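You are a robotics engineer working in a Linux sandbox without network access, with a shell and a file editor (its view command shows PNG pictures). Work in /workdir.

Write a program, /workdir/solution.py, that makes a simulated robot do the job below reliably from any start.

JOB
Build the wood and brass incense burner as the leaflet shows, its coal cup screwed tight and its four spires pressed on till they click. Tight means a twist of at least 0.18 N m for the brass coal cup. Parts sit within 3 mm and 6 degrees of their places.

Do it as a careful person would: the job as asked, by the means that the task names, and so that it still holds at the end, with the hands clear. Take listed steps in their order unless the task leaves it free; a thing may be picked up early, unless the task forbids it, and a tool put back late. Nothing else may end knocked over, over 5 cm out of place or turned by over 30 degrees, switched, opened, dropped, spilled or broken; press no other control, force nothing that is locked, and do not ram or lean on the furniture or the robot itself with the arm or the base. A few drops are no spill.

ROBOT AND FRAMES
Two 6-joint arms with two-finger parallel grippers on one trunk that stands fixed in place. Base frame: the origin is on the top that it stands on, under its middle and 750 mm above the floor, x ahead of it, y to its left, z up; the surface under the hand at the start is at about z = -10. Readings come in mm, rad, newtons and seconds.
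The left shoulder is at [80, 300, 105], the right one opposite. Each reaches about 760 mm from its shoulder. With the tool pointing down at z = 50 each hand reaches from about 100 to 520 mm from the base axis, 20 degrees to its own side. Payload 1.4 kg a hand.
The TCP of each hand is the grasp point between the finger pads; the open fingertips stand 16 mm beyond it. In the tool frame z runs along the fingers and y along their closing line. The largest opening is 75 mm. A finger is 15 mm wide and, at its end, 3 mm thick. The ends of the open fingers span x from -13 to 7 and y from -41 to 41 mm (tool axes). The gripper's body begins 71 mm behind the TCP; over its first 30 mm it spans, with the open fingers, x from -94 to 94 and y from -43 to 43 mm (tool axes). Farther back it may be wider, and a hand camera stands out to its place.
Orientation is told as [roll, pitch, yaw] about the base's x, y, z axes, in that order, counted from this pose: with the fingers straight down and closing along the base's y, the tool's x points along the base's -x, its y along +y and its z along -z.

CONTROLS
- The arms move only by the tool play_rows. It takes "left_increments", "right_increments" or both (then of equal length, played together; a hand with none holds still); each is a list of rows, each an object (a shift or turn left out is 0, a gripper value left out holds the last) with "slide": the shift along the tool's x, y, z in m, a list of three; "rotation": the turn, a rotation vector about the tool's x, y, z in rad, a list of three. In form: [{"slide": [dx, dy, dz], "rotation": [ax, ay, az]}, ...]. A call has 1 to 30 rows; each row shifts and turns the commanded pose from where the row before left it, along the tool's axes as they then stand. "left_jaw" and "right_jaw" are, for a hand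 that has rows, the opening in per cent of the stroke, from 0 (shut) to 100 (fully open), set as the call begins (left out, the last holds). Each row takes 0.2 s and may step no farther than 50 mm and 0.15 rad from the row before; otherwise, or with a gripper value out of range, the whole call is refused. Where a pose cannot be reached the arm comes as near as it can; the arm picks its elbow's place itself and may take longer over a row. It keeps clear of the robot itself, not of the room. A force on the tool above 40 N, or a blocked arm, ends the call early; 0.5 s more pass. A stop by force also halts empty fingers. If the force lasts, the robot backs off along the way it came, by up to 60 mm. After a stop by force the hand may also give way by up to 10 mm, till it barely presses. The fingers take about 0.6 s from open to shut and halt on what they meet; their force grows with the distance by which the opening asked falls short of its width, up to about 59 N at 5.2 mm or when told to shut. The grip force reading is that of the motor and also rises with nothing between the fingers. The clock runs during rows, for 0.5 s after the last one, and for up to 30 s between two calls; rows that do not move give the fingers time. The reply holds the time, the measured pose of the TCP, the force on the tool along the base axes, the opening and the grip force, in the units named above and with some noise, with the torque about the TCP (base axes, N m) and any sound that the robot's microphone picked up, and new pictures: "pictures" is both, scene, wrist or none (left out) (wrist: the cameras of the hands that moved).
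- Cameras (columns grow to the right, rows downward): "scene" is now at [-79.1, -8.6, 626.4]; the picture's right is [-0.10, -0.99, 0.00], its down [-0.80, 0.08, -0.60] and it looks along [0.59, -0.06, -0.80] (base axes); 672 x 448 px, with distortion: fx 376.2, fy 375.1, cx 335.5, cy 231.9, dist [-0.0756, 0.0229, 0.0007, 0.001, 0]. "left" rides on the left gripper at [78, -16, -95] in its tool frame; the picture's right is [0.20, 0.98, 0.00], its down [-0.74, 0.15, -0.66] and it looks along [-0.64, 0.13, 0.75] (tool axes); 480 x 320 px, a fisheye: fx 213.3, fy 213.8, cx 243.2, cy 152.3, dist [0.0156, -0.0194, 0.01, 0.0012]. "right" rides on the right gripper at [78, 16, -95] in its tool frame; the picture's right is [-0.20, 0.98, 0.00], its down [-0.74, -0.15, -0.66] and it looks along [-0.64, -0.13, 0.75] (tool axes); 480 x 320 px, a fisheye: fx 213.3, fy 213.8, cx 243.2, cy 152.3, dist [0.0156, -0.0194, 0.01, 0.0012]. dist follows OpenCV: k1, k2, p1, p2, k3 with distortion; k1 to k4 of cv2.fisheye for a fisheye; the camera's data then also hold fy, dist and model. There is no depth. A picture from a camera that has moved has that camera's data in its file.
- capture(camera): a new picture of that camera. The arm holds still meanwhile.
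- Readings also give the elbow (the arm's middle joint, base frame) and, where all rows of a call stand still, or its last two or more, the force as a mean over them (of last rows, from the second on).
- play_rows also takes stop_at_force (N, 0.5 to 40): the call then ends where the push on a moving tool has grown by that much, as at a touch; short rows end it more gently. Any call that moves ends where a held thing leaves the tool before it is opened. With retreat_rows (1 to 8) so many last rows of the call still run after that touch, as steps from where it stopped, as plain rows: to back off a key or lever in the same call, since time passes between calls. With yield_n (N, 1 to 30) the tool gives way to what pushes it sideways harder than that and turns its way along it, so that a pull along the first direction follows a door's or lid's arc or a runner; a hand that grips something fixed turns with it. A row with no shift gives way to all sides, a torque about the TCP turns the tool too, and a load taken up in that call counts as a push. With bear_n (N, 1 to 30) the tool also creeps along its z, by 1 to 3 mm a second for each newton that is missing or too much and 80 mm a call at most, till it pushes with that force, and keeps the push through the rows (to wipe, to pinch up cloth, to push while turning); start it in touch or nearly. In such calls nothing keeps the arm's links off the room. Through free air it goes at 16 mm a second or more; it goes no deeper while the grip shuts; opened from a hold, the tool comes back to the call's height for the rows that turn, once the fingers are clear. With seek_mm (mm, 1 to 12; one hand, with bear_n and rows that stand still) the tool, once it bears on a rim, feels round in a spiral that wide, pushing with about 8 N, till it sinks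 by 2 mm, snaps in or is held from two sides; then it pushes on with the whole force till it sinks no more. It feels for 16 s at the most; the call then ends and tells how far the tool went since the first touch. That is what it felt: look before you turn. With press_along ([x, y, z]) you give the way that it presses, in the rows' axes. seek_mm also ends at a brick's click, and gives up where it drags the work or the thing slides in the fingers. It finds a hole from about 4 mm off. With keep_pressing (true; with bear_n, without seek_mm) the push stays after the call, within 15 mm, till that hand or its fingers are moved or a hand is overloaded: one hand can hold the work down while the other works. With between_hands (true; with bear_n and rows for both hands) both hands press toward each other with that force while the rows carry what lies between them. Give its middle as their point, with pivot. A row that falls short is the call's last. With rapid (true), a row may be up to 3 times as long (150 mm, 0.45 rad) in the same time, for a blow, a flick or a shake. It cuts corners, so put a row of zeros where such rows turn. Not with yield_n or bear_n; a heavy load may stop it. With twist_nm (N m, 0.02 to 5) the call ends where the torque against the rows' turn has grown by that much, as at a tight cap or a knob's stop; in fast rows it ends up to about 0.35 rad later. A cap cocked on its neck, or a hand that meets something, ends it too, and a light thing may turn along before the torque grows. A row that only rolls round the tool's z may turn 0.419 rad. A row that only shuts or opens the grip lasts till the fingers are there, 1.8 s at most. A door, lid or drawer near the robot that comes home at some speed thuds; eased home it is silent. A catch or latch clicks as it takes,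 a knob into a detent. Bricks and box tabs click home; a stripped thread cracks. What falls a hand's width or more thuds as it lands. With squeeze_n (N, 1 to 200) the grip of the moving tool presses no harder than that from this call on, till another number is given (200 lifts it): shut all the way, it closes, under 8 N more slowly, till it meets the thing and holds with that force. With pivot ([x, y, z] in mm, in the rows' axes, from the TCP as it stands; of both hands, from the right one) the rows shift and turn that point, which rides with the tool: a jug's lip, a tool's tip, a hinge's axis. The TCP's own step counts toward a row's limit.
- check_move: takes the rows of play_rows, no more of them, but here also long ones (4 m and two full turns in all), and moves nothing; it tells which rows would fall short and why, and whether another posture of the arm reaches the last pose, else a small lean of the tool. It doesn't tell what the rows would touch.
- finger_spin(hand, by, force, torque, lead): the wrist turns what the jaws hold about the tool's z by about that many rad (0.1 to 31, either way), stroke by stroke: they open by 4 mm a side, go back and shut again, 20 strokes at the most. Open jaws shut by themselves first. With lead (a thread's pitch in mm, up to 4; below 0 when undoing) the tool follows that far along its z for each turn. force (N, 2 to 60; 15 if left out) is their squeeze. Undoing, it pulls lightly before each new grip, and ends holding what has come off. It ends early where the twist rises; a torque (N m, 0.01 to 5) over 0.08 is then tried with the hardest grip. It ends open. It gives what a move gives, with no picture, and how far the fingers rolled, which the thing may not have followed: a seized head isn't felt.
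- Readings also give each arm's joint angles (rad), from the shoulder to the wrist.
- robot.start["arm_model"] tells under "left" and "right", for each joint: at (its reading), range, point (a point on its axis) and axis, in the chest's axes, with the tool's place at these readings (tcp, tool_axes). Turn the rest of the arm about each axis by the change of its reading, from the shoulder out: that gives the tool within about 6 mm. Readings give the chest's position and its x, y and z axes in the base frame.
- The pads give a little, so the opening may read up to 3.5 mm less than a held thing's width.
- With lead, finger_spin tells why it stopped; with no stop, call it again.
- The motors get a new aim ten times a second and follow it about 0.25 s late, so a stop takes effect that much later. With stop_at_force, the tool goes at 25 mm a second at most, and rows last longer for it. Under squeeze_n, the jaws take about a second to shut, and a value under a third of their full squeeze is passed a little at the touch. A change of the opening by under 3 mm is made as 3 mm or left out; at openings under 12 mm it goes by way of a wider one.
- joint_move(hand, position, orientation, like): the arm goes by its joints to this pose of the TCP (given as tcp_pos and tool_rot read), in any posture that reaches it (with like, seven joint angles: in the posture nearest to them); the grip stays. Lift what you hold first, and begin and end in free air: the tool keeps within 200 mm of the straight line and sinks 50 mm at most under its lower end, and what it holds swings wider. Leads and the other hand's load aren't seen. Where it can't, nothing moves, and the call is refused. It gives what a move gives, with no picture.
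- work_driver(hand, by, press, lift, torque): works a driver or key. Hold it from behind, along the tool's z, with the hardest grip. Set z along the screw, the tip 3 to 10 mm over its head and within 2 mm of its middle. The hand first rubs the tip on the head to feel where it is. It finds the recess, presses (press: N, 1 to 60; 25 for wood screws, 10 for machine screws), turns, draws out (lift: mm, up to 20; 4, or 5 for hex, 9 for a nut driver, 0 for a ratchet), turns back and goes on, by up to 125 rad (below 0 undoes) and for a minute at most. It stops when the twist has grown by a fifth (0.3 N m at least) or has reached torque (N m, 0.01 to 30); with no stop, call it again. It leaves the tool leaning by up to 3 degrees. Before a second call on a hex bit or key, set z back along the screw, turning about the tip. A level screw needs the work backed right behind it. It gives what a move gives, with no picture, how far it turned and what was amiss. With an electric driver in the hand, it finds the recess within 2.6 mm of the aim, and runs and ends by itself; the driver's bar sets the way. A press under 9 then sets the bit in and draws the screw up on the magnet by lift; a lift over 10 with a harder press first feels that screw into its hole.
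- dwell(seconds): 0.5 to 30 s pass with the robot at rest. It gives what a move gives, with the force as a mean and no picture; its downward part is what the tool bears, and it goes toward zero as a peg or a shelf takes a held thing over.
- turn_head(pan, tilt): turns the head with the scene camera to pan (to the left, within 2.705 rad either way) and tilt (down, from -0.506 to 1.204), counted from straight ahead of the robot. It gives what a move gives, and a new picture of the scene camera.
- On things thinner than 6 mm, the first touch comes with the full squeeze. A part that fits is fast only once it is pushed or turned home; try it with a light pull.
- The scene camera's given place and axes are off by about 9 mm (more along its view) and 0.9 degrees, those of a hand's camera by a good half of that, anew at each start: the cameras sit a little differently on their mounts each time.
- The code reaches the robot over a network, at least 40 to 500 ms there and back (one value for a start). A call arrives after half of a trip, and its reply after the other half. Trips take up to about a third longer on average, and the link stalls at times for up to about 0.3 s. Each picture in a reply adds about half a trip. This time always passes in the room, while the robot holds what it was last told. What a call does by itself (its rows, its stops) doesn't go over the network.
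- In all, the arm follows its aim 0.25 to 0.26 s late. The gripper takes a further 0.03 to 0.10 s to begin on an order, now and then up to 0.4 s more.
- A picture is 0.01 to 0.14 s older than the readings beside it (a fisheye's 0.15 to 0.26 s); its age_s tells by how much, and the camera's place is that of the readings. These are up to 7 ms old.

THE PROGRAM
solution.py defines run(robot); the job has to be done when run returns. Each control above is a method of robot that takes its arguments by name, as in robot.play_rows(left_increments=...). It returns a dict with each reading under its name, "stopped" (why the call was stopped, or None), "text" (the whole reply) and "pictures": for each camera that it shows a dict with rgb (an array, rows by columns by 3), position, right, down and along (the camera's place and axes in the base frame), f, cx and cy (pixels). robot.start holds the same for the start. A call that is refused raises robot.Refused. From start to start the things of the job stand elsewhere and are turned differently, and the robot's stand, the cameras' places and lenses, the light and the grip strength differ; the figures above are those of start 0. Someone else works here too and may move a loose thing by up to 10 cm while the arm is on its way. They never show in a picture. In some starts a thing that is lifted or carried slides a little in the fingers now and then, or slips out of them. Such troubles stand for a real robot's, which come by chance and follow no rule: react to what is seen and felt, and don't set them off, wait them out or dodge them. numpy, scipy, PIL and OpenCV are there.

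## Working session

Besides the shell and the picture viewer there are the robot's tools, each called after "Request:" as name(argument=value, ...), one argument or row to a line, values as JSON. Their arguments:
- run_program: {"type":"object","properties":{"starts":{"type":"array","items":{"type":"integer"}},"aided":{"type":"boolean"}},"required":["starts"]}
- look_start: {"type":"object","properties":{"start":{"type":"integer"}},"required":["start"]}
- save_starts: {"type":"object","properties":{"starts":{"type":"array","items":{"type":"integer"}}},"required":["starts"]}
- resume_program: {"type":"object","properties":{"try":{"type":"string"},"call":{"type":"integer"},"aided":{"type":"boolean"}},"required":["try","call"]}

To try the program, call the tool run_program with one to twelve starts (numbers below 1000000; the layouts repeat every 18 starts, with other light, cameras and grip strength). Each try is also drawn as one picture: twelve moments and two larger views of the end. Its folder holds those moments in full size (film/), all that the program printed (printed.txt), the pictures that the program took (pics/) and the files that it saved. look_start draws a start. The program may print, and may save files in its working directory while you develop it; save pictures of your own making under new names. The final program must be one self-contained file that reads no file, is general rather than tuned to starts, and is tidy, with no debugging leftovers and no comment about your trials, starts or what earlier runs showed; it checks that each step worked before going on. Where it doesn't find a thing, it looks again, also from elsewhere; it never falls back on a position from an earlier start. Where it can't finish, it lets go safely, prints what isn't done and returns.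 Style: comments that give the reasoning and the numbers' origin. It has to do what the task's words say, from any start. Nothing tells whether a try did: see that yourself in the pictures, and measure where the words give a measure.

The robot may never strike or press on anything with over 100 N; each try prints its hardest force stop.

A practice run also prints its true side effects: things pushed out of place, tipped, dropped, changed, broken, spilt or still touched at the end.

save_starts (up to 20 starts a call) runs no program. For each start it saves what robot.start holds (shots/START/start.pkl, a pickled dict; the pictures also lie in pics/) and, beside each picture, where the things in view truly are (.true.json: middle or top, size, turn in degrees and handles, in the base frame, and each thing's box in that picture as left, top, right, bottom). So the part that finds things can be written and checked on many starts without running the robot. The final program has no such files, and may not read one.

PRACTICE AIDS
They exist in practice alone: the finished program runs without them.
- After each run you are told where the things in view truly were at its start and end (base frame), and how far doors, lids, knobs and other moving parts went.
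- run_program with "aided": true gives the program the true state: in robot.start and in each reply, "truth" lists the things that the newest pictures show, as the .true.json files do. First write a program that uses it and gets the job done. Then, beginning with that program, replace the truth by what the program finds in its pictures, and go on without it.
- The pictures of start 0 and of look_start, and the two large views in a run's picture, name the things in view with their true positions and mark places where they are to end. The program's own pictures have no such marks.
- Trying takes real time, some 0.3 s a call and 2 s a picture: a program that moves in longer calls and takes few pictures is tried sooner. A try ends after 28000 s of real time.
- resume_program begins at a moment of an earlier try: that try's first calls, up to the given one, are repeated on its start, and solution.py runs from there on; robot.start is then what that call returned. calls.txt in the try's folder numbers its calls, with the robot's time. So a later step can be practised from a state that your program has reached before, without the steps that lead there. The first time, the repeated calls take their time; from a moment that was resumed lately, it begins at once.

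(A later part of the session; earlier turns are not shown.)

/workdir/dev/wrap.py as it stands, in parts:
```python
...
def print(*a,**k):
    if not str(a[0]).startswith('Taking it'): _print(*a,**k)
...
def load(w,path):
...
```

Request:
run_program(
  starts=[200,201,202,203,204,205,206,207,208,209,210,211],
)

```text
start 200: the program ran to its end; ended at 1206 s after 764 calls; force stops 0; side effects: none; picture: runs/083_start200/film.png
truly, at the start (base frame, mm): incense burner foot middle [428.0, -143.0, 67.0], turned 141.0 degrees; turned pillar middle [362.0, 153.0, 44.0], turned -120.0 degrees; turned pillar middle [336.0, 108.0, 44.0], turned -120.0 degrees; turned pillar middle [317.0, 179.0, 44.0], turned -120.0 degrees; turned pillar middle [291.0, 134.0, 44.0], turned -120.0 degrees; red middle spindle middle [429.0, 222.0, 24.0], turned 26.0 degrees; incense burner head middle [223.0, -119.0, 20.0], turned -140.0 degrees; pierced brass dome middle [355.0, -340.0, 17.0], turned 133.0 degrees; brass coal cup middle [496.0, -365.0, 19.0], turned 179.0 degrees; brass corner spire middle [116.0, 221.0, 0.0], turned -45.0 degrees; brass corner spire middle [182.0, 229.0, 0.0], turned -96.0 degrees; brass corner spire middle [309.0, 40.0, 0.0], turned 145.0 degrees; brass corner spire middle [207.0, 99.0, 0.0], turned 38.0 degrees; pillar holder middle [327.0, 144.0, 2.0], turned -120.0 degrees; leaflet middle [599.0, 186.0, 125.0], turned -90.0 degrees; tin of brass polish middle [705.0, -492.0, 6.0], turned -77.0 degrees
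truly, at the end (base frame, mm): incense burner foot middle [427.0, -142.0, 67.0], turned 140.0 degrees; turned pillar middle [424.0, -100.0, 78.0], turned -101.0 degrees; turned pillar middle [430.0, -185.0, 78.0], turned -100.0 degrees; turned pillar middle [385.0, -145.0, 78.0], turned -176.0 degrees; turned pillar middle [470.0, -139.0, 78.0], turned 170.0 degrees; red middle spindle middle [427.0, -142.0, 78.0], turned -15.0 degrees; incense burner head middle [427.0, -142.0, 138.0], turned 138.0 degrees; pierced brass dome middle [427.0, -142.0, 204.0], turned 160.0 degrees; brass coal cup middle [427.0, -142.0, 159.0], turned 110.0 degrees; brass corner spire middle [501.0, -138.0, 174.0], turned -132.0 degrees; brass corner spire middle [353.0, -146.0, 174.0], turned 123.0 degrees; brass corner spire middle [431.0, -216.0, 174.0], turned -167.0 degrees; brass corner spire middle [423.0, -68.0, 174.0], turned 131.0 degrees
Taking it up anew: the right arm stopped: stopped in row 5 (right hand): the held thing left the tool; the commanded pose is now the measured one.
Taking it up anew: the spire needs another grip.
Taking it up anew: the right arm stopped: stopped in row 8 (right hand): the held thing left the tool; the commanded pose is now the measured one.
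Taking it up anew: the dome does not sit right.
The incense burner is built.

start 201: the program ran to its end; ended at 1446 s after 775 calls; force stops 0; side effects: none; picture: runs/083_start201/film.png
truly, at the start (base frame, mm): incense burner foot middle [400.0, -187.0, 67.0], turned -49.0 degrees; turned pillar middle [319.0, 62.0, 44.0], turned -94.0 degrees; turned pillar middle [315.0, 10.0, 44.0], turned -94.0 degrees; turned pillar middle [267.0, 65.0, 44.0], turned -94.0 degrees; turned pillar middle [263.0, 13.0, 44.0], turned -94.0 degrees; red middle spindle middle [319.0, 199.0, 24.0], turned 106.0 degrees; incense burner head middle [420.0, -475.0, 20.0], turned -151.0 degrees; pierced brass dome middle [229.0, -454.0, 17.0], turned 36.0 degrees; brass coal cup middle [472.0, -336.0, 19.0], turned 154.0 degrees; brass corner spire middle [166.0, -53.0, -1.0], turned 111.0 degrees; brass corner spire middle [261.0, 263.0, -1.0], turned 152.0 degrees; brass corner spire middle [199.0, 52.0, -1.0], turned -92.0 degrees; brass corner spire middle [380.0, 114.0, -1.0], turned 7.0 degrees; leaflet middle [552.0, 135.0, 125.0], turned -90.0 degrees; pillar holder middle [291.0, 37.0, 2.0], turned -94.0 degrees; tin of brass polish middle [667.0, -586.0, 6.0], turned -81.0 degrees
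truly, at the end (base frame, mm): incense burner foot middle [454.0, -181.0, 67.0], turned -55.0 degrees; turned pillar middle [495.0, -188.0, 78.0], turned -161.0 degrees; turned pillar middle [461.0, -139.0, 78.0], turned -58.0 degrees; turned pillar middle [446.0, -222.0, 78.0], turned -101.0 degrees; turned pillar middle [412.0, -173.0, 78.0], turned -160.0 degrees; red middle spindle middle [454.0, -181.0, 78.0], turned 89.0 degrees; incense burner head middle [454.0, -181.0, 138.0], turned -146.0 degrees; pierced brass dome middle [452.0, -181.0, 204.0], turned 115.0 degrees; brass coal cup middle [454.0, -181.0, 159.0], turned 51.0 degrees; brass corner spire middle [439.0, -254.0, 174.0], turned -180.0 degrees; brass corner spire middle [527.0, -195.0, 174.0], turned -104.0 degrees; brass corner spire middle [468.0, -108.0, 174.0], turned 141.0 degrees; brass corner spire middle [381.0, -167.0, 174.0], turned 118.0 degrees
The incense burner is built.

start 202: the program ran to its end; ended at 1247 s after 728 calls; force stops 0; side effects: none; picture: runs/083_start202/film.png
truly, at the start (base frame, mm): incense burner foot middle [284.0, -118.0, 74.0], turned 11.0 degrees; turned pillar middle [373.0, 164.0, 50.0], turned -90.0 degrees; turned pillar middle [373.0, 112.0, 50.0], turned -90.0 degrees; turned pillar middle [321.0, 164.0, 50.0], turned -90.0 degrees; turned pillar middle [321.0, 112.0, 50.0], turned -90.0 degrees; red middle spindle middle [359.0, 292.0, 30.0], turned -28.0 degrees; incense burner head middle [249.0, -399.0, 26.0], turned -147.0 degrees; pierced brass dome middle [513.0, -202.0, 23.0], turned 109.0 degrees; brass coal cup middle [522.0, -103.0, 25.0], turned 49.0 degrees; brass corner spire middle [335.0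, -11.0, 6.0], turned -158.0 degrees; brass corner spire middle [323.0, 239.0, 6.0], turned 90.0 degrees; brass corner spire middle [158.0, 38.0, 6.0], turned 113.0 degrees; brass corner spire middle [310.0, 316.0, 6.0], turned 32.0 degrees; pillar holder middle [347.0, 138.0, 8.0], turned -90.0 degrees; leaflet middle [597.0, 206.0, 131.0], turned -107.0 degrees; tin of brass polish middle [647.0, -496.0, 12.0], turned -84.0 degrees
truly, at the end (base frame, mm): incense burner foot middle [284.0, -120.0, 74.0], turned 11.0 degrees; turned pillar middle [249.0, -96.0, 84.0], turned -95.0 degrees; turned pillar middle [308.0, -85.0, 84.0], turned -125.0 degrees; turned pillar middle [260.0, -155.0, 84.0], turned -80.0 degrees; red middle spindle middle [284.0, -120.0, 84.0], turned -87.0 degrees; incense burner head middle [284.0, -121.0, 144.0], turned 10.0 degrees; pierced brass dome middle [283.0, -120.0, 210.0], turned 134.0 degrees; brass coal cup middle [284.0, -120.0, 165.0], turned -23.0 degrees; brass corner spire middle [241.0, -181.0, 181.0], turned 130.0 degrees; brass corner spire middle [327.0, -60.0, 181.0], turned 130.0 degrees; brass corner spire middle [344.0, -163.0, 181.0], turned -118.0 degrees; brass corner spire middle [223.0, -78.0, 181.0], turned 105.0 degrees
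The incense burner is built.

start 203: the program ran to its end; ended at 1364 s after 862 calls; force stops 0; side effects: none; picture: runs/083_start203/film.png
truly, at the start (base frame, mm): incense burner foot middle [309.0, -65.0, 66.0], turned -129.0 degrees; turned pillar middle [226.0, 139.0, 43.0], turned -66.0 degrees; turned pillar middle [248.0, 91.0, 43.0], turned -66.0 degrees; turned pillar middle [179.0, 117.0, 43.0], turned -66.0 degrees; turned pillar middle [200.0, 70.0, 43.0], turned -66.0 degrees; red middle spindle middle [252.0, 284.0, 23.0], turned 23.0 degrees; incense burner head middle [346.0, -288.0, 19.0], turned 13.0 degrees; pierced brass dome middle [507.0, -284.0, 16.0], turned 36.0 degrees; brass coal cup middle [182.0, -256.0, 18.0], turned 21.0 degrees; brass corner spire middle [535.0, 65.0, -2.0], turned -160.0 degrees; brass corner spire middle [211.0, 390.0, -2.0], turned 166.0 degrees; brass corner spire middle [484.0, 72.0, -2.0], turned 14.0 degrees; brass corner spire middle [507.0, 214.0, -2.0], turned -47.0 degrees; pillar holder middle [213.0, 104.0, 1.0], turned -66.0 degrees; leaflet middle [680.0, 108.0, 123.0], turned -91.0 degrees; tin of brass polish middle [714.0, -445.0, 5.0], turned -77.0 degrees
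truly, at the end (base frame, mm): incense burner foot middle [308.0, -65.0, 66.0], turned -130.0 degrees; turned pillar middle [265.0, -68.0, 77.0], turned -132.0 degrees; turned pillar middle [311.0, -107.0, 77.0], turned -68.0 degrees; turned pillar middle [305.0, -23.0, 77.0], turned -86.0 degrees; red middle spindle middle [307.0, -65.0, 77.0], turned -62.0 degrees; incense burner head middle [308.0, -65.0, 136.0], turned -42.0 degrees; pierced brass dome middle [307.0, -65.0, 202.0], turned 84.0 degrees; brass coal cup middle [308.0, -65.0, 157.0], turned -35.0 degrees; brass corner spire middle [312.0, -139.0, 173.0], turned -99.0 degrees; brass corner spire middle [234.0, -69.0, 173.0], turned 110.0 degrees; brass corner spire middle [303.0, 9.0, 173.0], turned 121.0 degrees; brass corner spire middle [382.0, -61.0, 173.0], turned 78.0 degrees
Taking it up anew: the pillar does not sit right.
The incense burner is built.

start 204: the program ran to its end; ended at 1501 s after 928 calls; force stops 0; side effects: none; picture: runs/083_start204/film.png
truly, at the start (base frame, mm): incense burner foot middle [202.0, -214.0, 70.0], turned 9.0 degrees; turned pillar middle [285.0, -26.0, 47.0], turned -126.0 degrees; turned pillar middle [255.0, -68.0, 47.0], turned -126.0 degrees; turned pillar middle [243.0, 5.0, 47.0], turned -126.0 degrees; turned pillar middle [213.0, -37.0, 47.0], turned -126.0 degrees; red middle spindle middle [244.0, 178.0, 27.0], turned 57.0 degrees; incense burner head middle [219.0, -447.0, 23.0], turned 48.0 degrees; pierced brass dome middle [388.0, -369.0, 20.0], turned 91.0 degrees; brass coal cup middle [378.0, -598.0, 22.0], turned -150.0 degrees; brass corner spire middle [395.0, 8.0, 3.0], turned -96.0 degrees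; brass corner spire middle [351.0, -289.0, 3.0], turned 31.0 degrees; brass corner spire middle [365.0, -193.0, 3.0], turned 103.0 degrees; brass corner spire middle [52.0, 80.0, 3.0], turned -15.0 degrees; pillar holder middle [249.0, -31.0, 5.0], turned -126.0 degrees; leaflet middle [654.0, -87.0, 128.0], turned -100.0 degrees; black cake of wool middle [665.0, 624.0, 25.0], turned -93.0 degrees
truly, at the end (base frame, mm): incense burner foot middle [196.0, -212.0, 70.0], turned 6.0 degrees; turned pillar middle [223.0, -179.0, 81.0], turned -144.0 degrees; turned pillar middle [163.0, -186.0, 81.0], turned -115.0 degrees; turned pillar middle [169.0, -245.0, 81.0], turned -115.0 degrees; red middle spindle middle [196.0, -212.0, 81.0], turned -1.0 degrees; incense burner head middle [196.0, -212.0, 141.0], turned -175.0 degrees; pierced brass dome middle [195.0, -212.0, 207.0], turned 140.0 degrees; brass coal cup middle [196.0, -212.0, 162.0], turned -142.0 degrees; brass corner spire middle [139.0, -165.0, 177.0], turned 98.0 degrees; brass corner spire middle [148.0, -269.0, 177.0], turned 100.0 degrees; brass corner spire middle [253.0, -260.0, 177.0], turned 83.0 degrees; brass corner spire middle [244.0, -156.0, 177.0], turned -176.0 degrees
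Taking it up anew: the spire needs another grip.
Taking it up anew: the spire is not where it was.
The incense burner is built.

start 205: the program ran to its end; ended at 1325 s after 936 calls; force stops 0; side effects: none; picture: runs/083_start205/film.png
truly, at the start (base frame, mm): incense burner foot middle [409.0, -376.0, 71.0], turned -23.0 degrees; turned pillar middle [341.0, 134.0, 48.0], turned -63.0 degrees; turned pillar middle [365.0, 87.0, 48.0], turned -63.0 degrees; turned pillar middle [295.0, 110.0, 48.0], turned -63.0 degrees; turned pillar middle [318.0, 64.0, 48.0], turned -63.0 degrees; red middle spindle middle [254.0, -36.0, 28.0], turned -151.0 degrees; incense burner head middle [404.0, -109.0, 24.0], turned 137.0 degrees; pierced brass dome middle [148.0, -433.0, 21.0], turned -51.0 degrees; brass coal cup middle [235.0, -134.0, 23.0], turned 142.0 degrees; brass corner spire middle [501.0, 147.0, 4.0], turned 31.0 degrees; brass corner spire middle [160.0, -59.0, 4.0], turned -82.0 degrees; brass corner spire middle [446.0, 140.0, 4.0], turned 77.0 degrees; brass corner spire middle [171.0, 95.0, 4.0], turned -79.0 degrees; pillar holder middle [330.0, 99.0, 6.0], turned -63.0 degrees; leaflet middle [669.0, -69.0, 129.0], turned -92.0 degrees; tin of brass polish middle [663.0, -531.0, 10.0], turned -78.0 degrees
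truly, at the end (base frame, mm): incense burner foot middle [408.0, -373.0, 71.0], turned -22.0 degrees; turned pillar middle [391.0, -334.0, 82.0], turned -173.0 degrees; turned pillar middle [368.0, -390.0, 82.0], turned -83.0 degrees; turned pillar middle [447.0, -357.0, 82.0], turned -98.0 degrees; turned pillar middle [424.0, -412.0, 82.0], turned -143.0 degrees; red middle spindle middle [408.0, -373.0, 82.0], turned 152.0 degrees; incense burner head middle [408.0, -373.0, 142.0], turned 157.0 degrees; pierced brass dome middle [407.0, -372.0, 208.0], turned 46.0 degrees; brass coal cup middle [408.0, -373.0, 163.0], turned 76.0 degrees; brass corner spire middle [380.0, -305.0, 178.0], turned 111.0 degrees; brass corner spire middle [436.0, -442.0, 178.0], turned 82.0 degrees; brass corner spire middle [339.0, -401.0, 178.0], turned 96.0 degrees; brass corner spire middle [476.0, -345.0, 178.0], turned 98.0 degrees
The incense burner is built.

start 206: the program ran to its end; ended at 1323 s after 882 calls; force stops 0; side effects: none; picture: runs/083_start206/film.png
truly, at the start (base frame, mm): incense burner foot middle [389.0, -7.0, 68.0], turned -6.0 degrees; turned pillar middle [194.0, 145.0, 45.0], turned -90.0 degrees; turned pillar middle [194.0, 93.0, 45.0], turned -90.0 degrees; turned pillar middle [142.0, 145.0, 45.0], turned -90.0 degrees; turned pillar middle [142.0, 93.0, 45.0], turned -90.0 degrees; red middle spindle middle [234.0, -99.0, 25.0], turned -93.0 degrees; incense burner head middle [262.0, -363.0, 21.0], turned -102.0 degrees; pierced brass dome middle [388.0, -146.0, 18.0], turned 141.0 degrees; brass coal cup middle [141.0, -205.0, 20.0], turned 91.0 degrees; brass corner spire middle [267.0, 363.0, 0.0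], turned -80.0 degrees; brass corner spire middle [265.0, 119.0, 0.0], turned -35.0 degrees; brass corner spire middle [208.0, 253.0, 0.0], turned -78.0 degrees; brass corner spire middle [256.0, 425.0, 0.0], turned 18.0 degrees; tin of brass polish middle [629.0, -435.0, 7.0], turned -81.0 degrees; pillar holder middle [168.0, 119.0, 3.0], turned -90.0 degrees; leaflet middle [609.0, 33.0, 125.0], turned -94.0 degrees
truly, at the end (base frame, mm): incense burner foot middle [385.0, -5.0, 68.0], turned -9.0 degrees; turned pillar middle [361.0, 30.0, 79.0], turned -133.0 degrees; turned pillar middle [410.0, -39.0, 79.0], turned -87.0 degrees; turned pillar middle [350.0, -29.0, 79.0], turned -138.0 degrees; turned pillar middle [420.0, 20.0, 79.0], turned -132.0 degrees; red middle spindle middle [384.0, -4.0, 79.0], turned -77.0 degrees; incense burner head middle [385.0, -5.0, 138.0], turned -10.0 degrees; pierced brass dome middle [385.0, -4.0, 204.0], turned 147.0 degrees; brass coal cup middle [385.0, -5.0, 159.0], turned 109.0 degrees; brass corner spire middle [324.0, -47.0, 175.0], turned 127.0 degrees; brass corner spire middle [428.0, -65.0, 175.0], turned -158.0 degrees; brass corner spire middle [446.0, 38.0, 175.0], turned 85.0 degrees; brass corner spire middle [342.0, 56.0, 175.0], turned 137.0 degrees
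Taking it up anew: the left hand met something on its way.
Taking it up anew: the pillar cannot reach its place as it is held.
Taking it up anew: the foot is not where it was.
Taking it up anew: the spire is not where it was.
The incense burner is built.

start 207: the program ran to its end; ended at 1458 s after 750 calls; force stops 0; side effects: none; picture: runs/083_start207/film.png
truly, at the start (base frame, mm): incense burner foot middle [376.0, 10.0, 68.0], turned -66.0 degrees; turned pillar middle [117.0, 88.0, 45.0], turned -40.0 degrees; turned pillar middle [157.0, 55.0, 45.0], turned -40.0 degrees; turned pillar middle [84.0, 48.0, 45.0], turned -40.0 degrees; turned pillar middle [124.0, 15.0, 45.0], turned -40.0 degrees; red middle spindle middle [176.0, 314.0, 25.0], turned -116.0 degrees; incense burner head middle [548.0, -158.0, 21.0], turned 101.0 degrees; pierced brass dome middle [325.0, -165.0, 18.0], turned -109.0 degrees; brass coal cup middle [323.0, -345.0, 20.0], turned 158.0 degrees; brass corner spire middle [270.0, 82.0, 0.0], turned -108.0 degrees; brass corner spire middle [259.0, 211.0, 0.0], turned -43.0 degrees; brass corner spire middle [242.0, -94.0, 0.0], turned 175.0 degrees; brass corner spire middle [199.0, -17.0, 0.0], turned -164.0 degrees; leaflet middle [480.0, 261.0, 125.0], turned -43.0 degrees; pillar holder middle [121.0, 51.0, 3.0], turned -40.0 degrees
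truly, at the end (base frame, mm): incense burner foot middle [373.0, 9.0, 68.0], turned -67.0 degrees; turned pillar middle [389.0, 49.0, 79.0], turned -82.0 degrees; turned pillar middle [357.0, -30.0, 79.0], turned -53.0 degrees; turned pillar middle [334.0, 25.0, 79.0], turned -157.0 degrees; red middle spindle middle [373.0, 10.0, 79.0], turned 152.0 degrees; incense burner head middle [373.0, 9.0, 139.0], turned 113.0 degrees; pierced brass dome middle [373.0, 11.0, 205.0], turned -102.0 degrees; brass coal cup middle [373.0, 9.0, 160.0], turned 169.0 degrees; brass corner spire middle [442.0, -19.0, 175.0], turned 100.0 degrees; brass corner spire middle [402.0, 78.0, 175.0], turned 142.0 degrees; brass corner spire middle [305.0, 38.0, 175.0], turned -126.0 degrees; brass corner spire middle [345.0, -59.0, 175.0], turned 142.0 degrees; leaflet middle [480.0, 261.0, 125.0], turned -43.0 degrees
The incense burner is built.

start 208: the program ran to its end; ended at 1276 s after 692 calls; force stops 0; side effects: none; picture: runs/083_start208/film.png
truly, at the start (base frame, mm): incense burner foot middle [402.0, 228.0, 75.0], turned 135.0 degrees; turned pillar middle [273.0, 467.0, 52.0], turned -87.0 degrees; turned pillar middle [276.0, 415.0, 52.0], turned -87.0 degrees; turned pillar middle [221.0, 464.0, 52.0], turned -87.0 degrees; turned pillar middle [224.0, 412.0, 52.0], turned -87.0 degrees; red middle spindle middle [407.0, 482.0, 32.0], turned 8.0 degrees; incense burner head middle [174.0, 49.0, 28.0], turned 141.0 degrees; pierced brass dome middle [474.0, -9.0, 25.0], turned -119.0 degrees; brass coal cup middle [216.0, -147.0, 27.0], turned 96.0 degrees; brass corner spire middle [265.0, 256.0, 7.0], turned -171.0 degrees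; brass corner spire middle [112.0, 561.0, 7.0], turned -136.0 degrees; brass corner spire middle [495.0, 464.0, 7.0], turned 69.0 degrees; brass corner spire middle [244.0, 647.0, 7.0], turned -1.0 degrees; pillar holder middle [248.0, 440.0, 10.0], turned -87.0 degrees; tin of brass polish middle [698.0, -194.0, 14.0], turned -74.0 degrees
truly, at the end (base frame, mm): incense burner foot middle [402.0, 228.0, 75.0], turned 133.0 degrees; turned pillar middle [404.0, 270.0, 86.0], turned -48.0 degrees; turned pillar middle [400.0, 186.0, 86.0], turned 132.0 degrees; turned pillar middle [360.0, 230.0, 86.0], turned -153.0 degrees; red middle spindle middle [401.0, 229.0, 86.0], turned -56.0 degrees; incense burner head middle [402.0, 228.0, 146.0], turned -139.0 degrees; pierced brass dome middle [401.0, 229.0, 212.0], turned -107.0 degrees; brass coal cup middle [402.0, 228.0, 167.0], turned 95.0 degrees; brass corner spire middle [328.0, 232.0, 182.0], turned 117.0 degrees; brass corner spire middle [407.0, 302.0, 182.0], turned 130.0 degrees; brass corner spire middle [397.0, 154.0, 182.0], turned -168.0 degrees; brass corner spire middle [476.0, 223.0, 182.0], turned -169.0 degrees
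The incense burner is built.

start 209: the program ran to its end; ended at 1141 s after 785 calls; force stops 0; side effects: none; picture: runs/083_start209/film.png
truly, at the start (base frame, mm): incense burner foot middle [330.0, -54.0, 66.0], turned -92.0 degrees; turned pillar middle [411.0, 221.0, 43.0], turned -95.0 degrees; turned pillar middle [407.0, 169.0, 43.0], turned -95.0 degrees; turned pillar middle [360.0, 226.0, 43.0], turned -95.0 degrees; turned pillar middle [355.0, 174.0, 43.0], turned -95.0 degrees; red middle spindle middle [405.0, 72.0, 23.0], turned 114.0 degrees; incense burner head middle [290.0, -259.0, 19.0], turned 165.0 degrees; pierced brass dome middle [424.0, -299.0, 16.0], turned 14.0 degrees; brass coal cup middle [556.0, -406.0, 18.0], turned 88.0 degrees; brass corner spire middle [504.0, 188.0, -2.0], turned 94.0 degrees; brass corner spire middle [133.0, 163.0, -2.0], turned 171.0 degrees; brass corner spire middle [191.0, 4.0, -2.0], turned -21.0 degrees; brass corner spire middle [459.0, 32.0, -2.0], turned 5.0 degrees; pillar holder middle [383.0, 197.0, 1.0], turned -95.0 degrees; tin of brass polish middle [679.0, -486.0, 5.0], turned -79.0 degrees; leaflet middle [685.0, 72.0, 123.0], turned -95.0 degrees
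truly, at the end (base frame, mm): incense burner foot middle [331.0, -55.0, 66.0], turned -92.0 degrees; turned pillar middle [299.0, -83.0, 77.0], turned 162.0 degrees; turned pillar middle [302.0, -23.0, 77.0], turned -123.0 degrees; turned pillar middle [359.0, -86.0, 77.0], turned -124.0 degrees; turned pillar middle [362.0, -27.0, 77.0], turned -123.0 degrees; red middle spindle middle [331.0, -55.0, 77.0], turned 111.0 degrees; incense burner head middle [331.0, -55.0, 137.0], turned 176.0 degrees; pierced brass dome middle [331.0, -55.0, 203.0], turned 56.0 degrees; brass coal cup middle [331.0, -55.0, 158.0], turned 71.0 degrees; brass corner spire middle [380.0, -111.0, 173.0], turned 85.0 degrees; brass corner spire middle [275.0, -104.0, 173.0], turned 143.0 degrees; brass corner spire middle [282.0, 1.0, 173.0], turned 131.0 degrees; brass corner spire middle [387.0, -6.0, 173.0], turned 132.0 degrees
The incense burner is built.

start 210: the program ran to its end; ended at 1332 s after 808 calls; force stops 0; side effects: none; picture: runs/083_start210/film.png
truly, at the start (base frame, mm): incense burner foot middle [323.0, -90.0, 67.0], turned -40.0 degrees; turned pillar middle [289.0, 120.0, 44.0], turned -75.0 degrees; turned pillar middle [303.0, 70.0, 44.0], turned -75.0 degrees; turned pillar middle [239.0, 107.0, 44.0], turned -75.0 degrees; turned pillar middle [252.0, 57.0, 44.0], turned -75.0 degrees; red middle spindle middle [542.0, 37.0, 24.0], turned 15.0 degrees; incense burner head middle [430.0, -285.0, 20.0], turned 104.0 degrees; pierced brass dome middle [210.0, -510.0, 17.0], turned 173.0 degrees; brass coal cup middle [298.0, -312.0, 19.0], turned -178.0 degrees; brass corner spire middle [198.0, 217.0, -1.0], turned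 6.0 degrees; brass corner spire middle [221.0, 273.0, -1.0], turned 111.0 degrees; brass corner spire middle [391.0, 25.0, -1.0], turned 142.0 degrees; brass corner spire middle [454.0, -74.0, -1.0], turned -132.0 degrees; pillar holder middle [271.0, 88.0, 2.0], turned -75.0 degrees; leaflet middle [702.0, -33.0, 124.0], turned -94.0 degrees; tin of brass polish middle [662.0, -574.0, 6.0], turned -82.0 degrees
truly, at the end (base frame, mm): incense burner foot middle [323.0, -92.0, 67.0], turned -41.0 degrees; turned pillar middle [365.0, -89.0, 77.0], turned -146.0 degrees; turned pillar middle [320.0, -49.0, 77.0], turned -41.0 degrees; turned pillar middle [326.0, -134.0, 77.0], turned -71.0 degrees; turned pillar middle [281.0, -94.0, 77.0], turned -131.0 degrees; red middle spindle middle [323.0, -92.0, 77.0], turned -11.0 degrees; incense burner head middle [323.0, -91.0, 137.0], turned 48.0 degrees; pierced brass dome middle [323.0, -92.0, 203.0], turned -92.0 degrees; brass coal cup middle [323.0, -92.0, 158.0], turned 128.0 degrees; brass corner spire middle [319.0, -17.0, 174.0], turned 124.0 degrees; brass corner spire middle [249.0, -96.0, 174.0], turned 112.0 degrees; brass corner spire middle [327.0, -165.0, 174.0], turned -161.0 degrees; brass corner spire middle [397.0, -87.0, 174.0], turned 106.0 degrees
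Taking it up anew: the spire cannot reach its place as it is held.
Taking it up anew: the spire cannot reach its place as it is held.
The incense burner is built.

start 211: the program ran to its end; ended at 1134 s after 748 calls; force stops 0; side effects: none; picture: runs/083_start211/film.png
truly, at the start (base frame, mm): incense burner foot middle [318.0, -120.0, 75.0], turned 89.0 degrees; turned pillar middle [390.0, 105.0, 51.0], turned -102.0 degrees; turned pillar middle [379.0, 54.0, 51.0], turned -102.0 degrees; turned pillar middle [339.0, 116.0, 51.0], turned -102.0 degrees; turned pillar middle [328.0, 65.0, 51.0], turned -102.0 degrees; red middle spindle middle [206.0, 294.0, 31.0], turned -27.0 degrees; incense burner head middle [249.0, -355.0, 27.0], turned 78.0 degrees; pierced brass dome middle [381.0, -395.0, 24.0], turned 0.0 degrees; brass coal cup middle [396.0, -297.0, 26.0], turned 6.0 degrees; brass corner spire middle [244.0, 192.0, 7.0], turned 0.0 degrees; brass corner spire middle [307.0, 224.0, 7.0], turned 53.0 degrees; brass corner spire middle [454.0, 96.0, 7.0], turned 130.0 degrees; brass corner spire middle [135.0, -26.0, 7.0], turned 89.0 degrees; pillar holder middle [359.0, 85.0, 9.0], turned -102.0 degrees; leaflet middle [638.0, 37.0, 132.0], turned -84.0 degrees; tin of brass polish middle [649.0, -583.0, 13.0], turned -80.0 degrees
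truly, at the end (base frame, mm): incense burner foot middle [318.0, -120.0, 75.0], turned 89.0 degrees; turned pillar middle [289.0, -89.0, 85.0], turned -122.0 degrees; turned pillar middle [287.0, -149.0, 85.0], turned -122.0 degrees; red middle spindle middle [318.0, -119.0, 85.0], turned -85.0 degrees; incense burner head middle [318.0, -120.0, 145.0], turned 178.0 degrees; pierced brass dome middle [317.0, -120.0, 211.0], turned 58.0 degrees; brass coal cup middle [318.0, -120.0, 166.0], turned -26.0 degrees; brass corner spire middle [267.0, -66.0, 182.0], turned 122.0 degrees; brass corner spire middle [372.0, -70.0, 182.0], turned 118.0 degrees; brass corner spire middle [264.0, -171.0, 182.0], turned -179.0 degrees; brass corner spire middle [368.0, -175.0, 182.0], turned -141.0 degrees
The incense burner is built.
```

View /workdir/runs/083_start201/film.png

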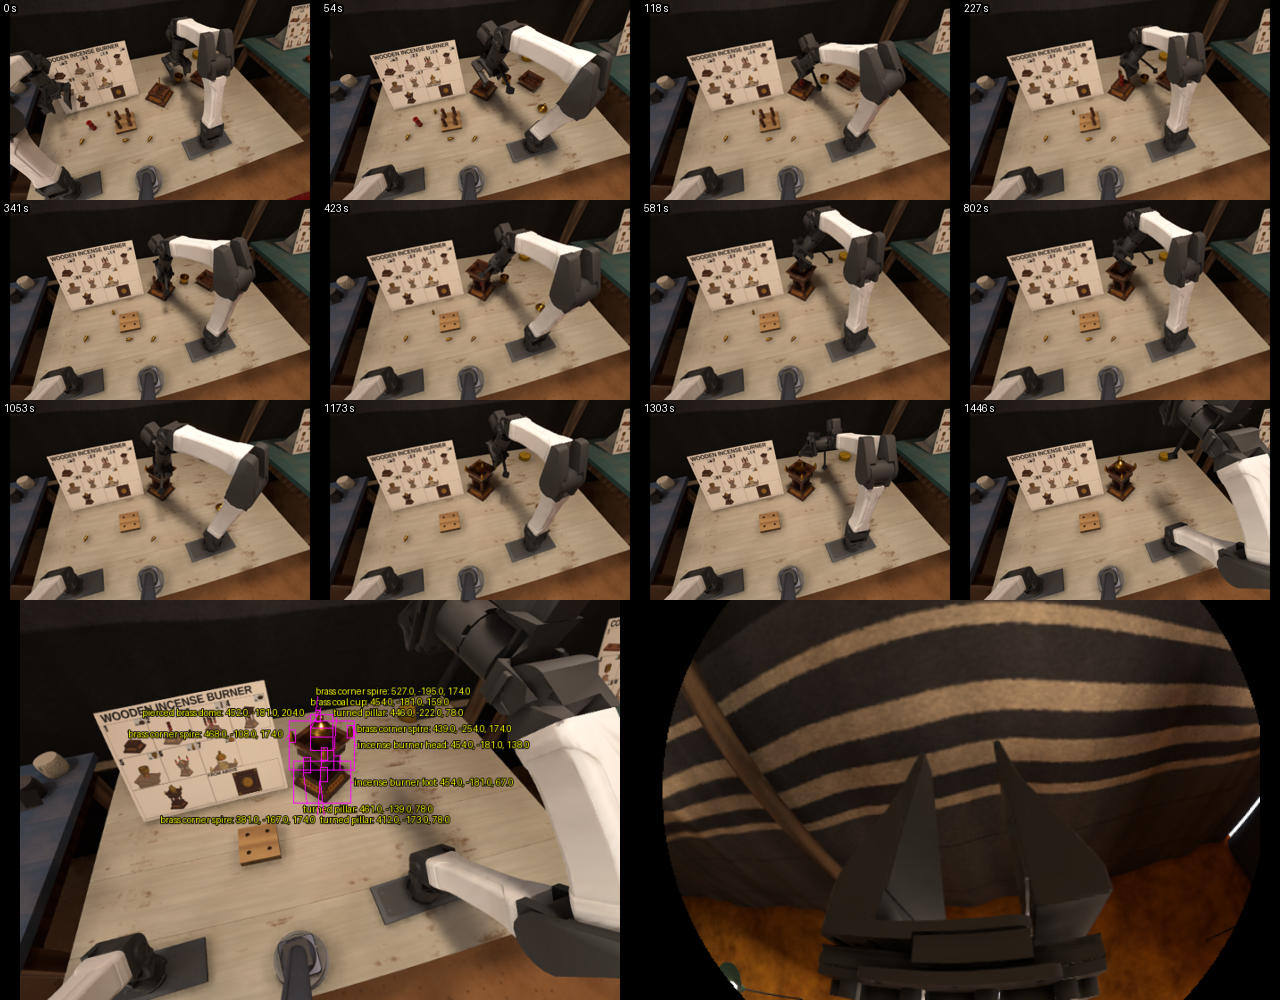

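View /workdir/runs/083_start211/film.png

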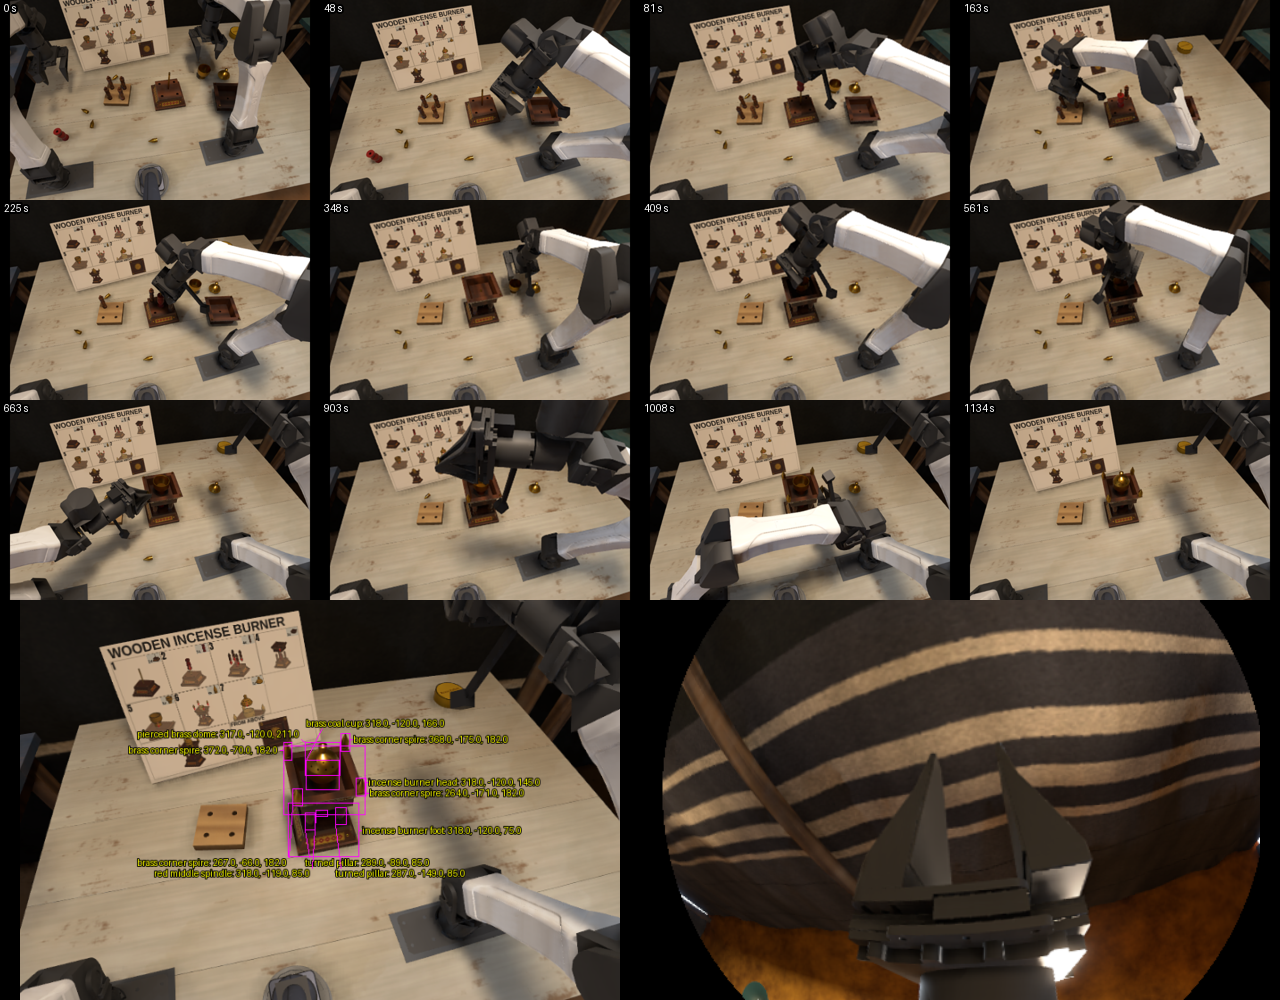

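```bash
cd /workdir && cmp <(cat src/*.py) solution.py && echo same; ls runs/083_start201 runs/083_start201/film; ls runs/083_start201/pics | grep -c png; ls runs/083_start201/pics | grep scene.png | tr '\n' ' '; head -c 1500 runs/083_start201/calls.txt
```

```text
same
runs/083_start201:
calls.txt
film
film.png
pics
printed.txt
solution.py

runs/083_start201/film:
00_0s.png
01_54s.png
02_118s.png
03_227s.png
04_341s.png
05_423s.png
06_581s.png
07_802s.png
08_1053s.png
09_1173s.png
10_1303s.png
11_1446s.png
168
000_scene.png 009_scene.png 010_scene.png 011_scene.png 012_scene.png 016_scene.png 017_scene.png 025_scene.png 026_scene.png 028_scene.png 048_scene.png 098_scene.png 110_scene.png 115_scene.png 133_scene.png 145_scene.png 150_scene.png 167_scene.png 181_scene.png 186_scene.png 201_scene.png 218_scene.png 222_scene.png 227_scene.png 250_scene.png 289_scene.png 488_scene.png 506_scene.png 574_scene.png 634_scene.png 696_scene.png 739_scene.png 802_scene.png 1 2.8 s play_rows
2 7.1 s play_rows
3 8.2 s joint_move
4 10.4 s play_rows
5 14.7 s play_rows
6 15.8 s joint_move
7 17.5 s turn_head
8 18.1 s capture
9 20.8 s turn_head
10 21.5 s capture
11 35.0 s play_rows
12 36.3 s joint_move
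13 38.0 s turn_head
14 38.6 s capture
15 39.4 s capture
16 45.5 s play_rows
17 46.6 s joint_move
18 50.9 s play_rows
19 52.1 s joint_move
20 53.5 s turn_head
21 54.2 s capture
22 55.0 s capture
23 57.2 s turn_head
24 62.1 s play_rows
25 63.2 s joint_move
26 63.6 s capture
27 66.2 s play_rows
28 66.6 s capture
29 69.1 s play_rows
30 69.6 s capture
31 71.6 s play_rows
32 72.7 s play_rows
33 75.2 s play_rows
34 77.5 s play_rows
35 78.0 s capture
36 85.5 s play_rows
37 86.6 s joint_move
38 87.0 s capture
39 87.9 s capture
40 89.5 s play_rows
41 89.9 s capture
42 91.6 s play_rows
43 92.7 s play_rows
44 93.8 s play_rows
45 94.9 s play_rows
46 96.5 s play_rows
47 98.0 s play_rows
48 99.5 s play_rows
49 101.0 s play_rows
50 102.5 s play_rows
51 104.1 s play_rows
52 105.8 s play_rows
53 107.3 s play_rows
54 108.8 s play_rows
55 110.2 s play_rows
56 111.5 s play_rows
57 113.1 s play_rows
58 114.6 s play_rows
59 116.3 s play_rows
60 117.8 s play_rows
61 119.6 s play_rows
62 121.9 s play_rows
63 122.3 s capture
64 123.4 s capture
65 129.6 s play_rows
66 130.7 s joint_move
67 131.1 s capture
68 134.2 s play_rows
69 134.7 s capture
70 138.4 s play_rows
71 138.9 s capture
72 142.0 s play_rows
73 143.1 s play_rows
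74 145.6 s play_rows
75 148.0 s play_rows
76 148.4 s ca
```

```bash
cd /workdir && python3 - <<'EOF'
import cv2,glob,json,numpy as np,os
d='runs/083_start201/pics/'
ims=[]
for n in ['009','010','012','016','017','025','026','028','048']:
    im=cv2.imread(d+n+'_scene.png'); j=json.load(open(d+n+'_scene.json'))
    if n=='009': print(j.keys())
    R=np.array([j['right'],j['down'],j['along']]); p=np.array(j['position'])
    f=j.get('f',j.get('fx'))
    def px(q):
        c=R@(np.array(q)-p); return int(j['cx']+f*c[0]/c[2]),int(j['cy']+f*c[1]/c[2])
    a,b=px([400,-187,46]),px([454,-181,46])
    im=cv2.copyMakeBorder(im,100,100,100,100,0)
    crop=cv2.resize(im[a[1]+30:a[1]+170,a[0]+30:a[0]+170],None,fx=2.5,fy=2.5)
    cv2.circle(crop,(175,175),3,(0,255,0),-1); cv2.circle(crop,(175+int(2.5*(b[0]-a[0])),175+int(2.5*(b[1]-a[1]))),3,(255,0,255),-1)
    cv2.putText(crop,n,(5,20),0,0.7,(0,255,255),2); ims.append(crop)
ims.append(0*ims[0])
cv2.imwrite('v/a.png',np.vstack([np.hstack(ims[:5]),np.hstack(ims[5:])]))
print(' '.join(os.path.basename(f)[:-4] for f in sorted(glob.glob('runs/083_start211/pics/2[0-9][0-9]_*.png'))))
EOF
```

```text
dict_keys(['position', 'right', 'down', 'along', 'f', 'cx', 'cy', 'fy', 'dist', 'model', 'age_s'])
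202_left 203_scene 210_left 218_left 219_scene 222_left 223_left 229_right 231_right 233_right 236_right 241_right 242_scene 245_right 266_right 270_right 272_right 274_right 277_right 281_right 282_scene 284_right
```

View /workdir/v/a.png

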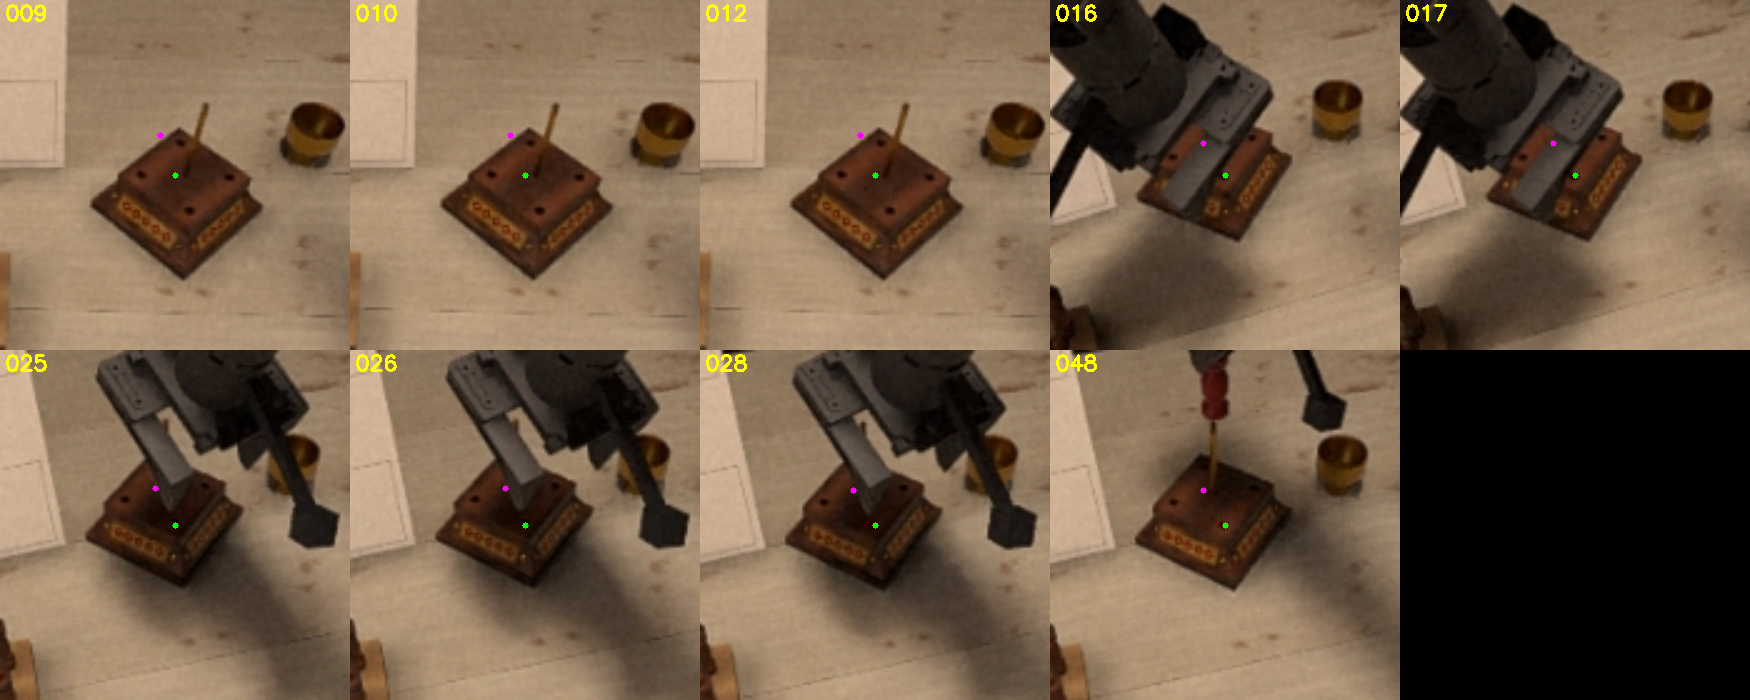

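```bash
cd /workdir && for s in 202 203 204 207 208 211; do echo $s: $(ls runs/083_start$s/pics | grep png | awk -F_ '$1>200 && $1<400' | sed 's/.png//; s/_left/l/; s/_right/r/; s/_scene/S/' | tr '\n' ' '); done
```

```text
202: 205l 207l 209l 212l 216l 217S 224l 234l 235S 238l 239l 245r 247r 249r 252r 257r 258S 260r 277r 280r 282r 284r 293r 296r 297S 300r 320r 333r 346r 358r 371r 384r 396r
203: 202r 203r 209l 211l 213l 216l 220l 221S 227l 237l 248l 249S 252l 253S 256l 257l 258S 263r 265r 268r 271r 274r 275S 277r 283r 290r 299r 316r 317S 320r 321S 324r 325r 326S 329r 332r 334r 336r 342r 346r 347S 350r 371r 377l 379l 381l 385l 388l 389S 392l
204: 202l 206l 207S 211l 223l 224S 227l 228l 235r 237r 239r 243r 248r 249S 251r 270r 274r 276r 279r 285r 289r 290S 292r 317r 329r 341r 352r 364r 377r 388r
207: 207r 208S 211r 212r 215r 217r 220r 225r 230r 231S 236r 244r 245S 248r 249r 252r 254r 257r 263r 266r 267S 270r 288r 291r 293r 295r 299r 303r 304S 306r 333r 346r 359r 372r 384r 397r
208: 202l 206l 207S 209l 219l 220S 228l 229S 232l 233l 234S 237l 239l 241l 247l 250l 251S 255l 273l 276l 278l 281l 284l 288l 289S 292l 313l 326l 339l 352l 364l 377l 390l
211: 202l 203S 210l 218l 219S 222l 223l 229r 231r 233r 236r 241r 242S 245r 266r 270r 272r 274r 277r 281r 282S 284r 306r 320r 334r 348r 362r 376r 389r
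```

```bash
cd /workdir && python3 - <<'EOF'
import cv2,numpy as np
ims=[]
for s,n in [(202,'239_left'),(203,'257_left'),(204,'228_left'),(207,'249_right'),(208,'233_left'),(211,'223_left')]:
    im=cv2.imread(f'runs/083_start{s}/pics/{n}.png')
    im=(255*(im/255.)**0.6).astype(np.uint8)
    cv2.putText(im,f'{s} {n}',(5,20),0,0.6,(0,255,255),2); ims.append(im)
cv2.imwrite('v/a.png',np.vstack([np.hstack(ims[:3]),np.hstack(ims[3:])]))
EOF
```

```text
(no output)
```

View /workdir/v/a.png

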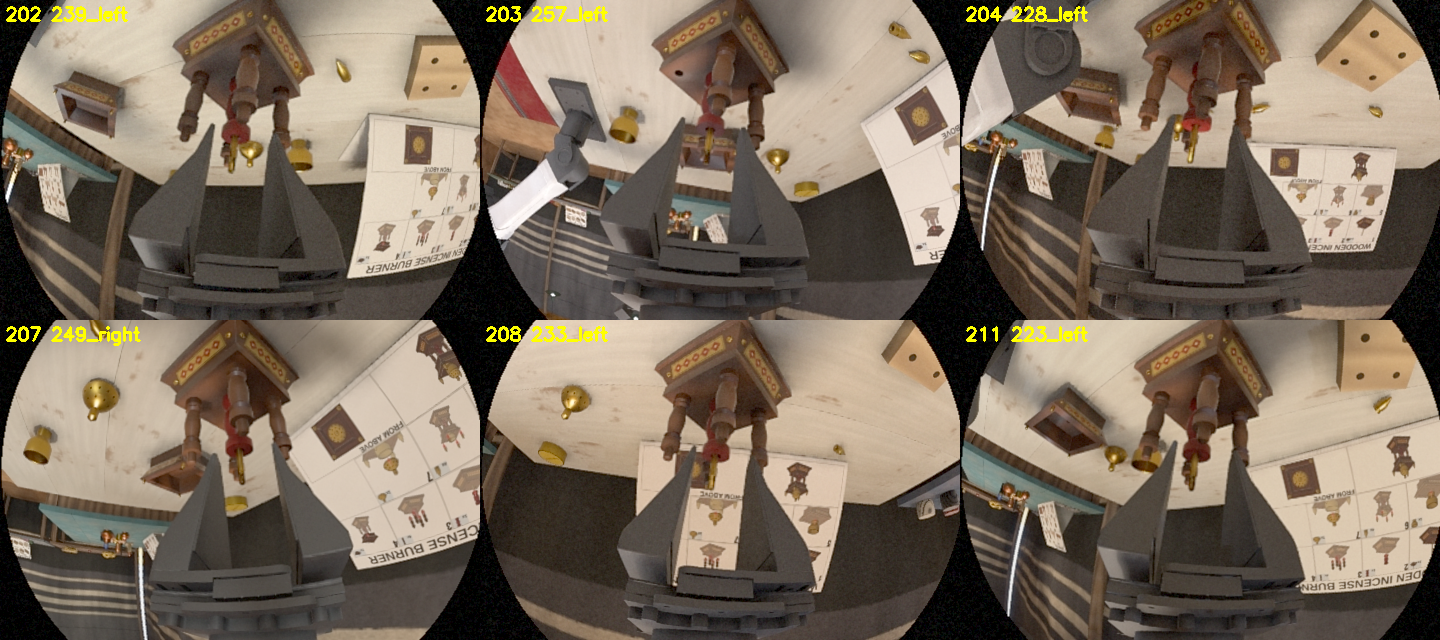

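```bash
cd /workdir && python3 - <<'EOF'
import cv2,numpy as np,json
rows=[]
for s,ns,ft in [(202,['235_scene','258_scene','277_right'],(284,-120)),(203,['326_scene','347_scene','371_right'],(308,-65)),(204,['224_scene','249_scene','270_right'],(200,-213)),(207,['245_scene','267_scene','288_right'],(375,10)),(208,['234_scene','251_scene','273_left'],(402,228)),(211,['219_scene','242_scene','266_right'],(318,-120))]:
    col=[]
    for n in ns:
        d=f'runs/083_start{s}/pics/{n}'
        im=cv2.imread(d+'.png'); j=json.load(open(d+'.json'))
        R=np.array([j['right'],j['down'],j['along']]); c=R@(np.array([*ft,85])-j['position'])
        if 'scene' in n: u,v=int(j['cx']+j['f']*c[0]/c[2]),int(j['cy']+j['f']*c[1]/c[2]); h=55
        else:
            r=np.hypot(*c[:2]);a=np.arctan2(r,c[2]);u,v=int(j['cx']+j['f']*a*c[0]/r),int(j['cy']+j['f']*a*c[1]/r);h=110
        im=cv2.copyMakeBorder((255*(im/255.)**0.55).astype(np.uint8),150,150,150,150,0)
        crop=cv2.resize(im[v+150-h:v+150+h,u+150-h:u+150+h],(280,280),interpolation=cv2.INTER_CUBIC)
        cv2.putText(crop,f'{s} {n}',(5,20),0,0.55,(0,255,255),2); col.append(crop)
    rows.append(np.vstack(col))
cv2.imwrite('v/a.png',np.hstack(rows))
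EOF
```

```text
(no output)
```

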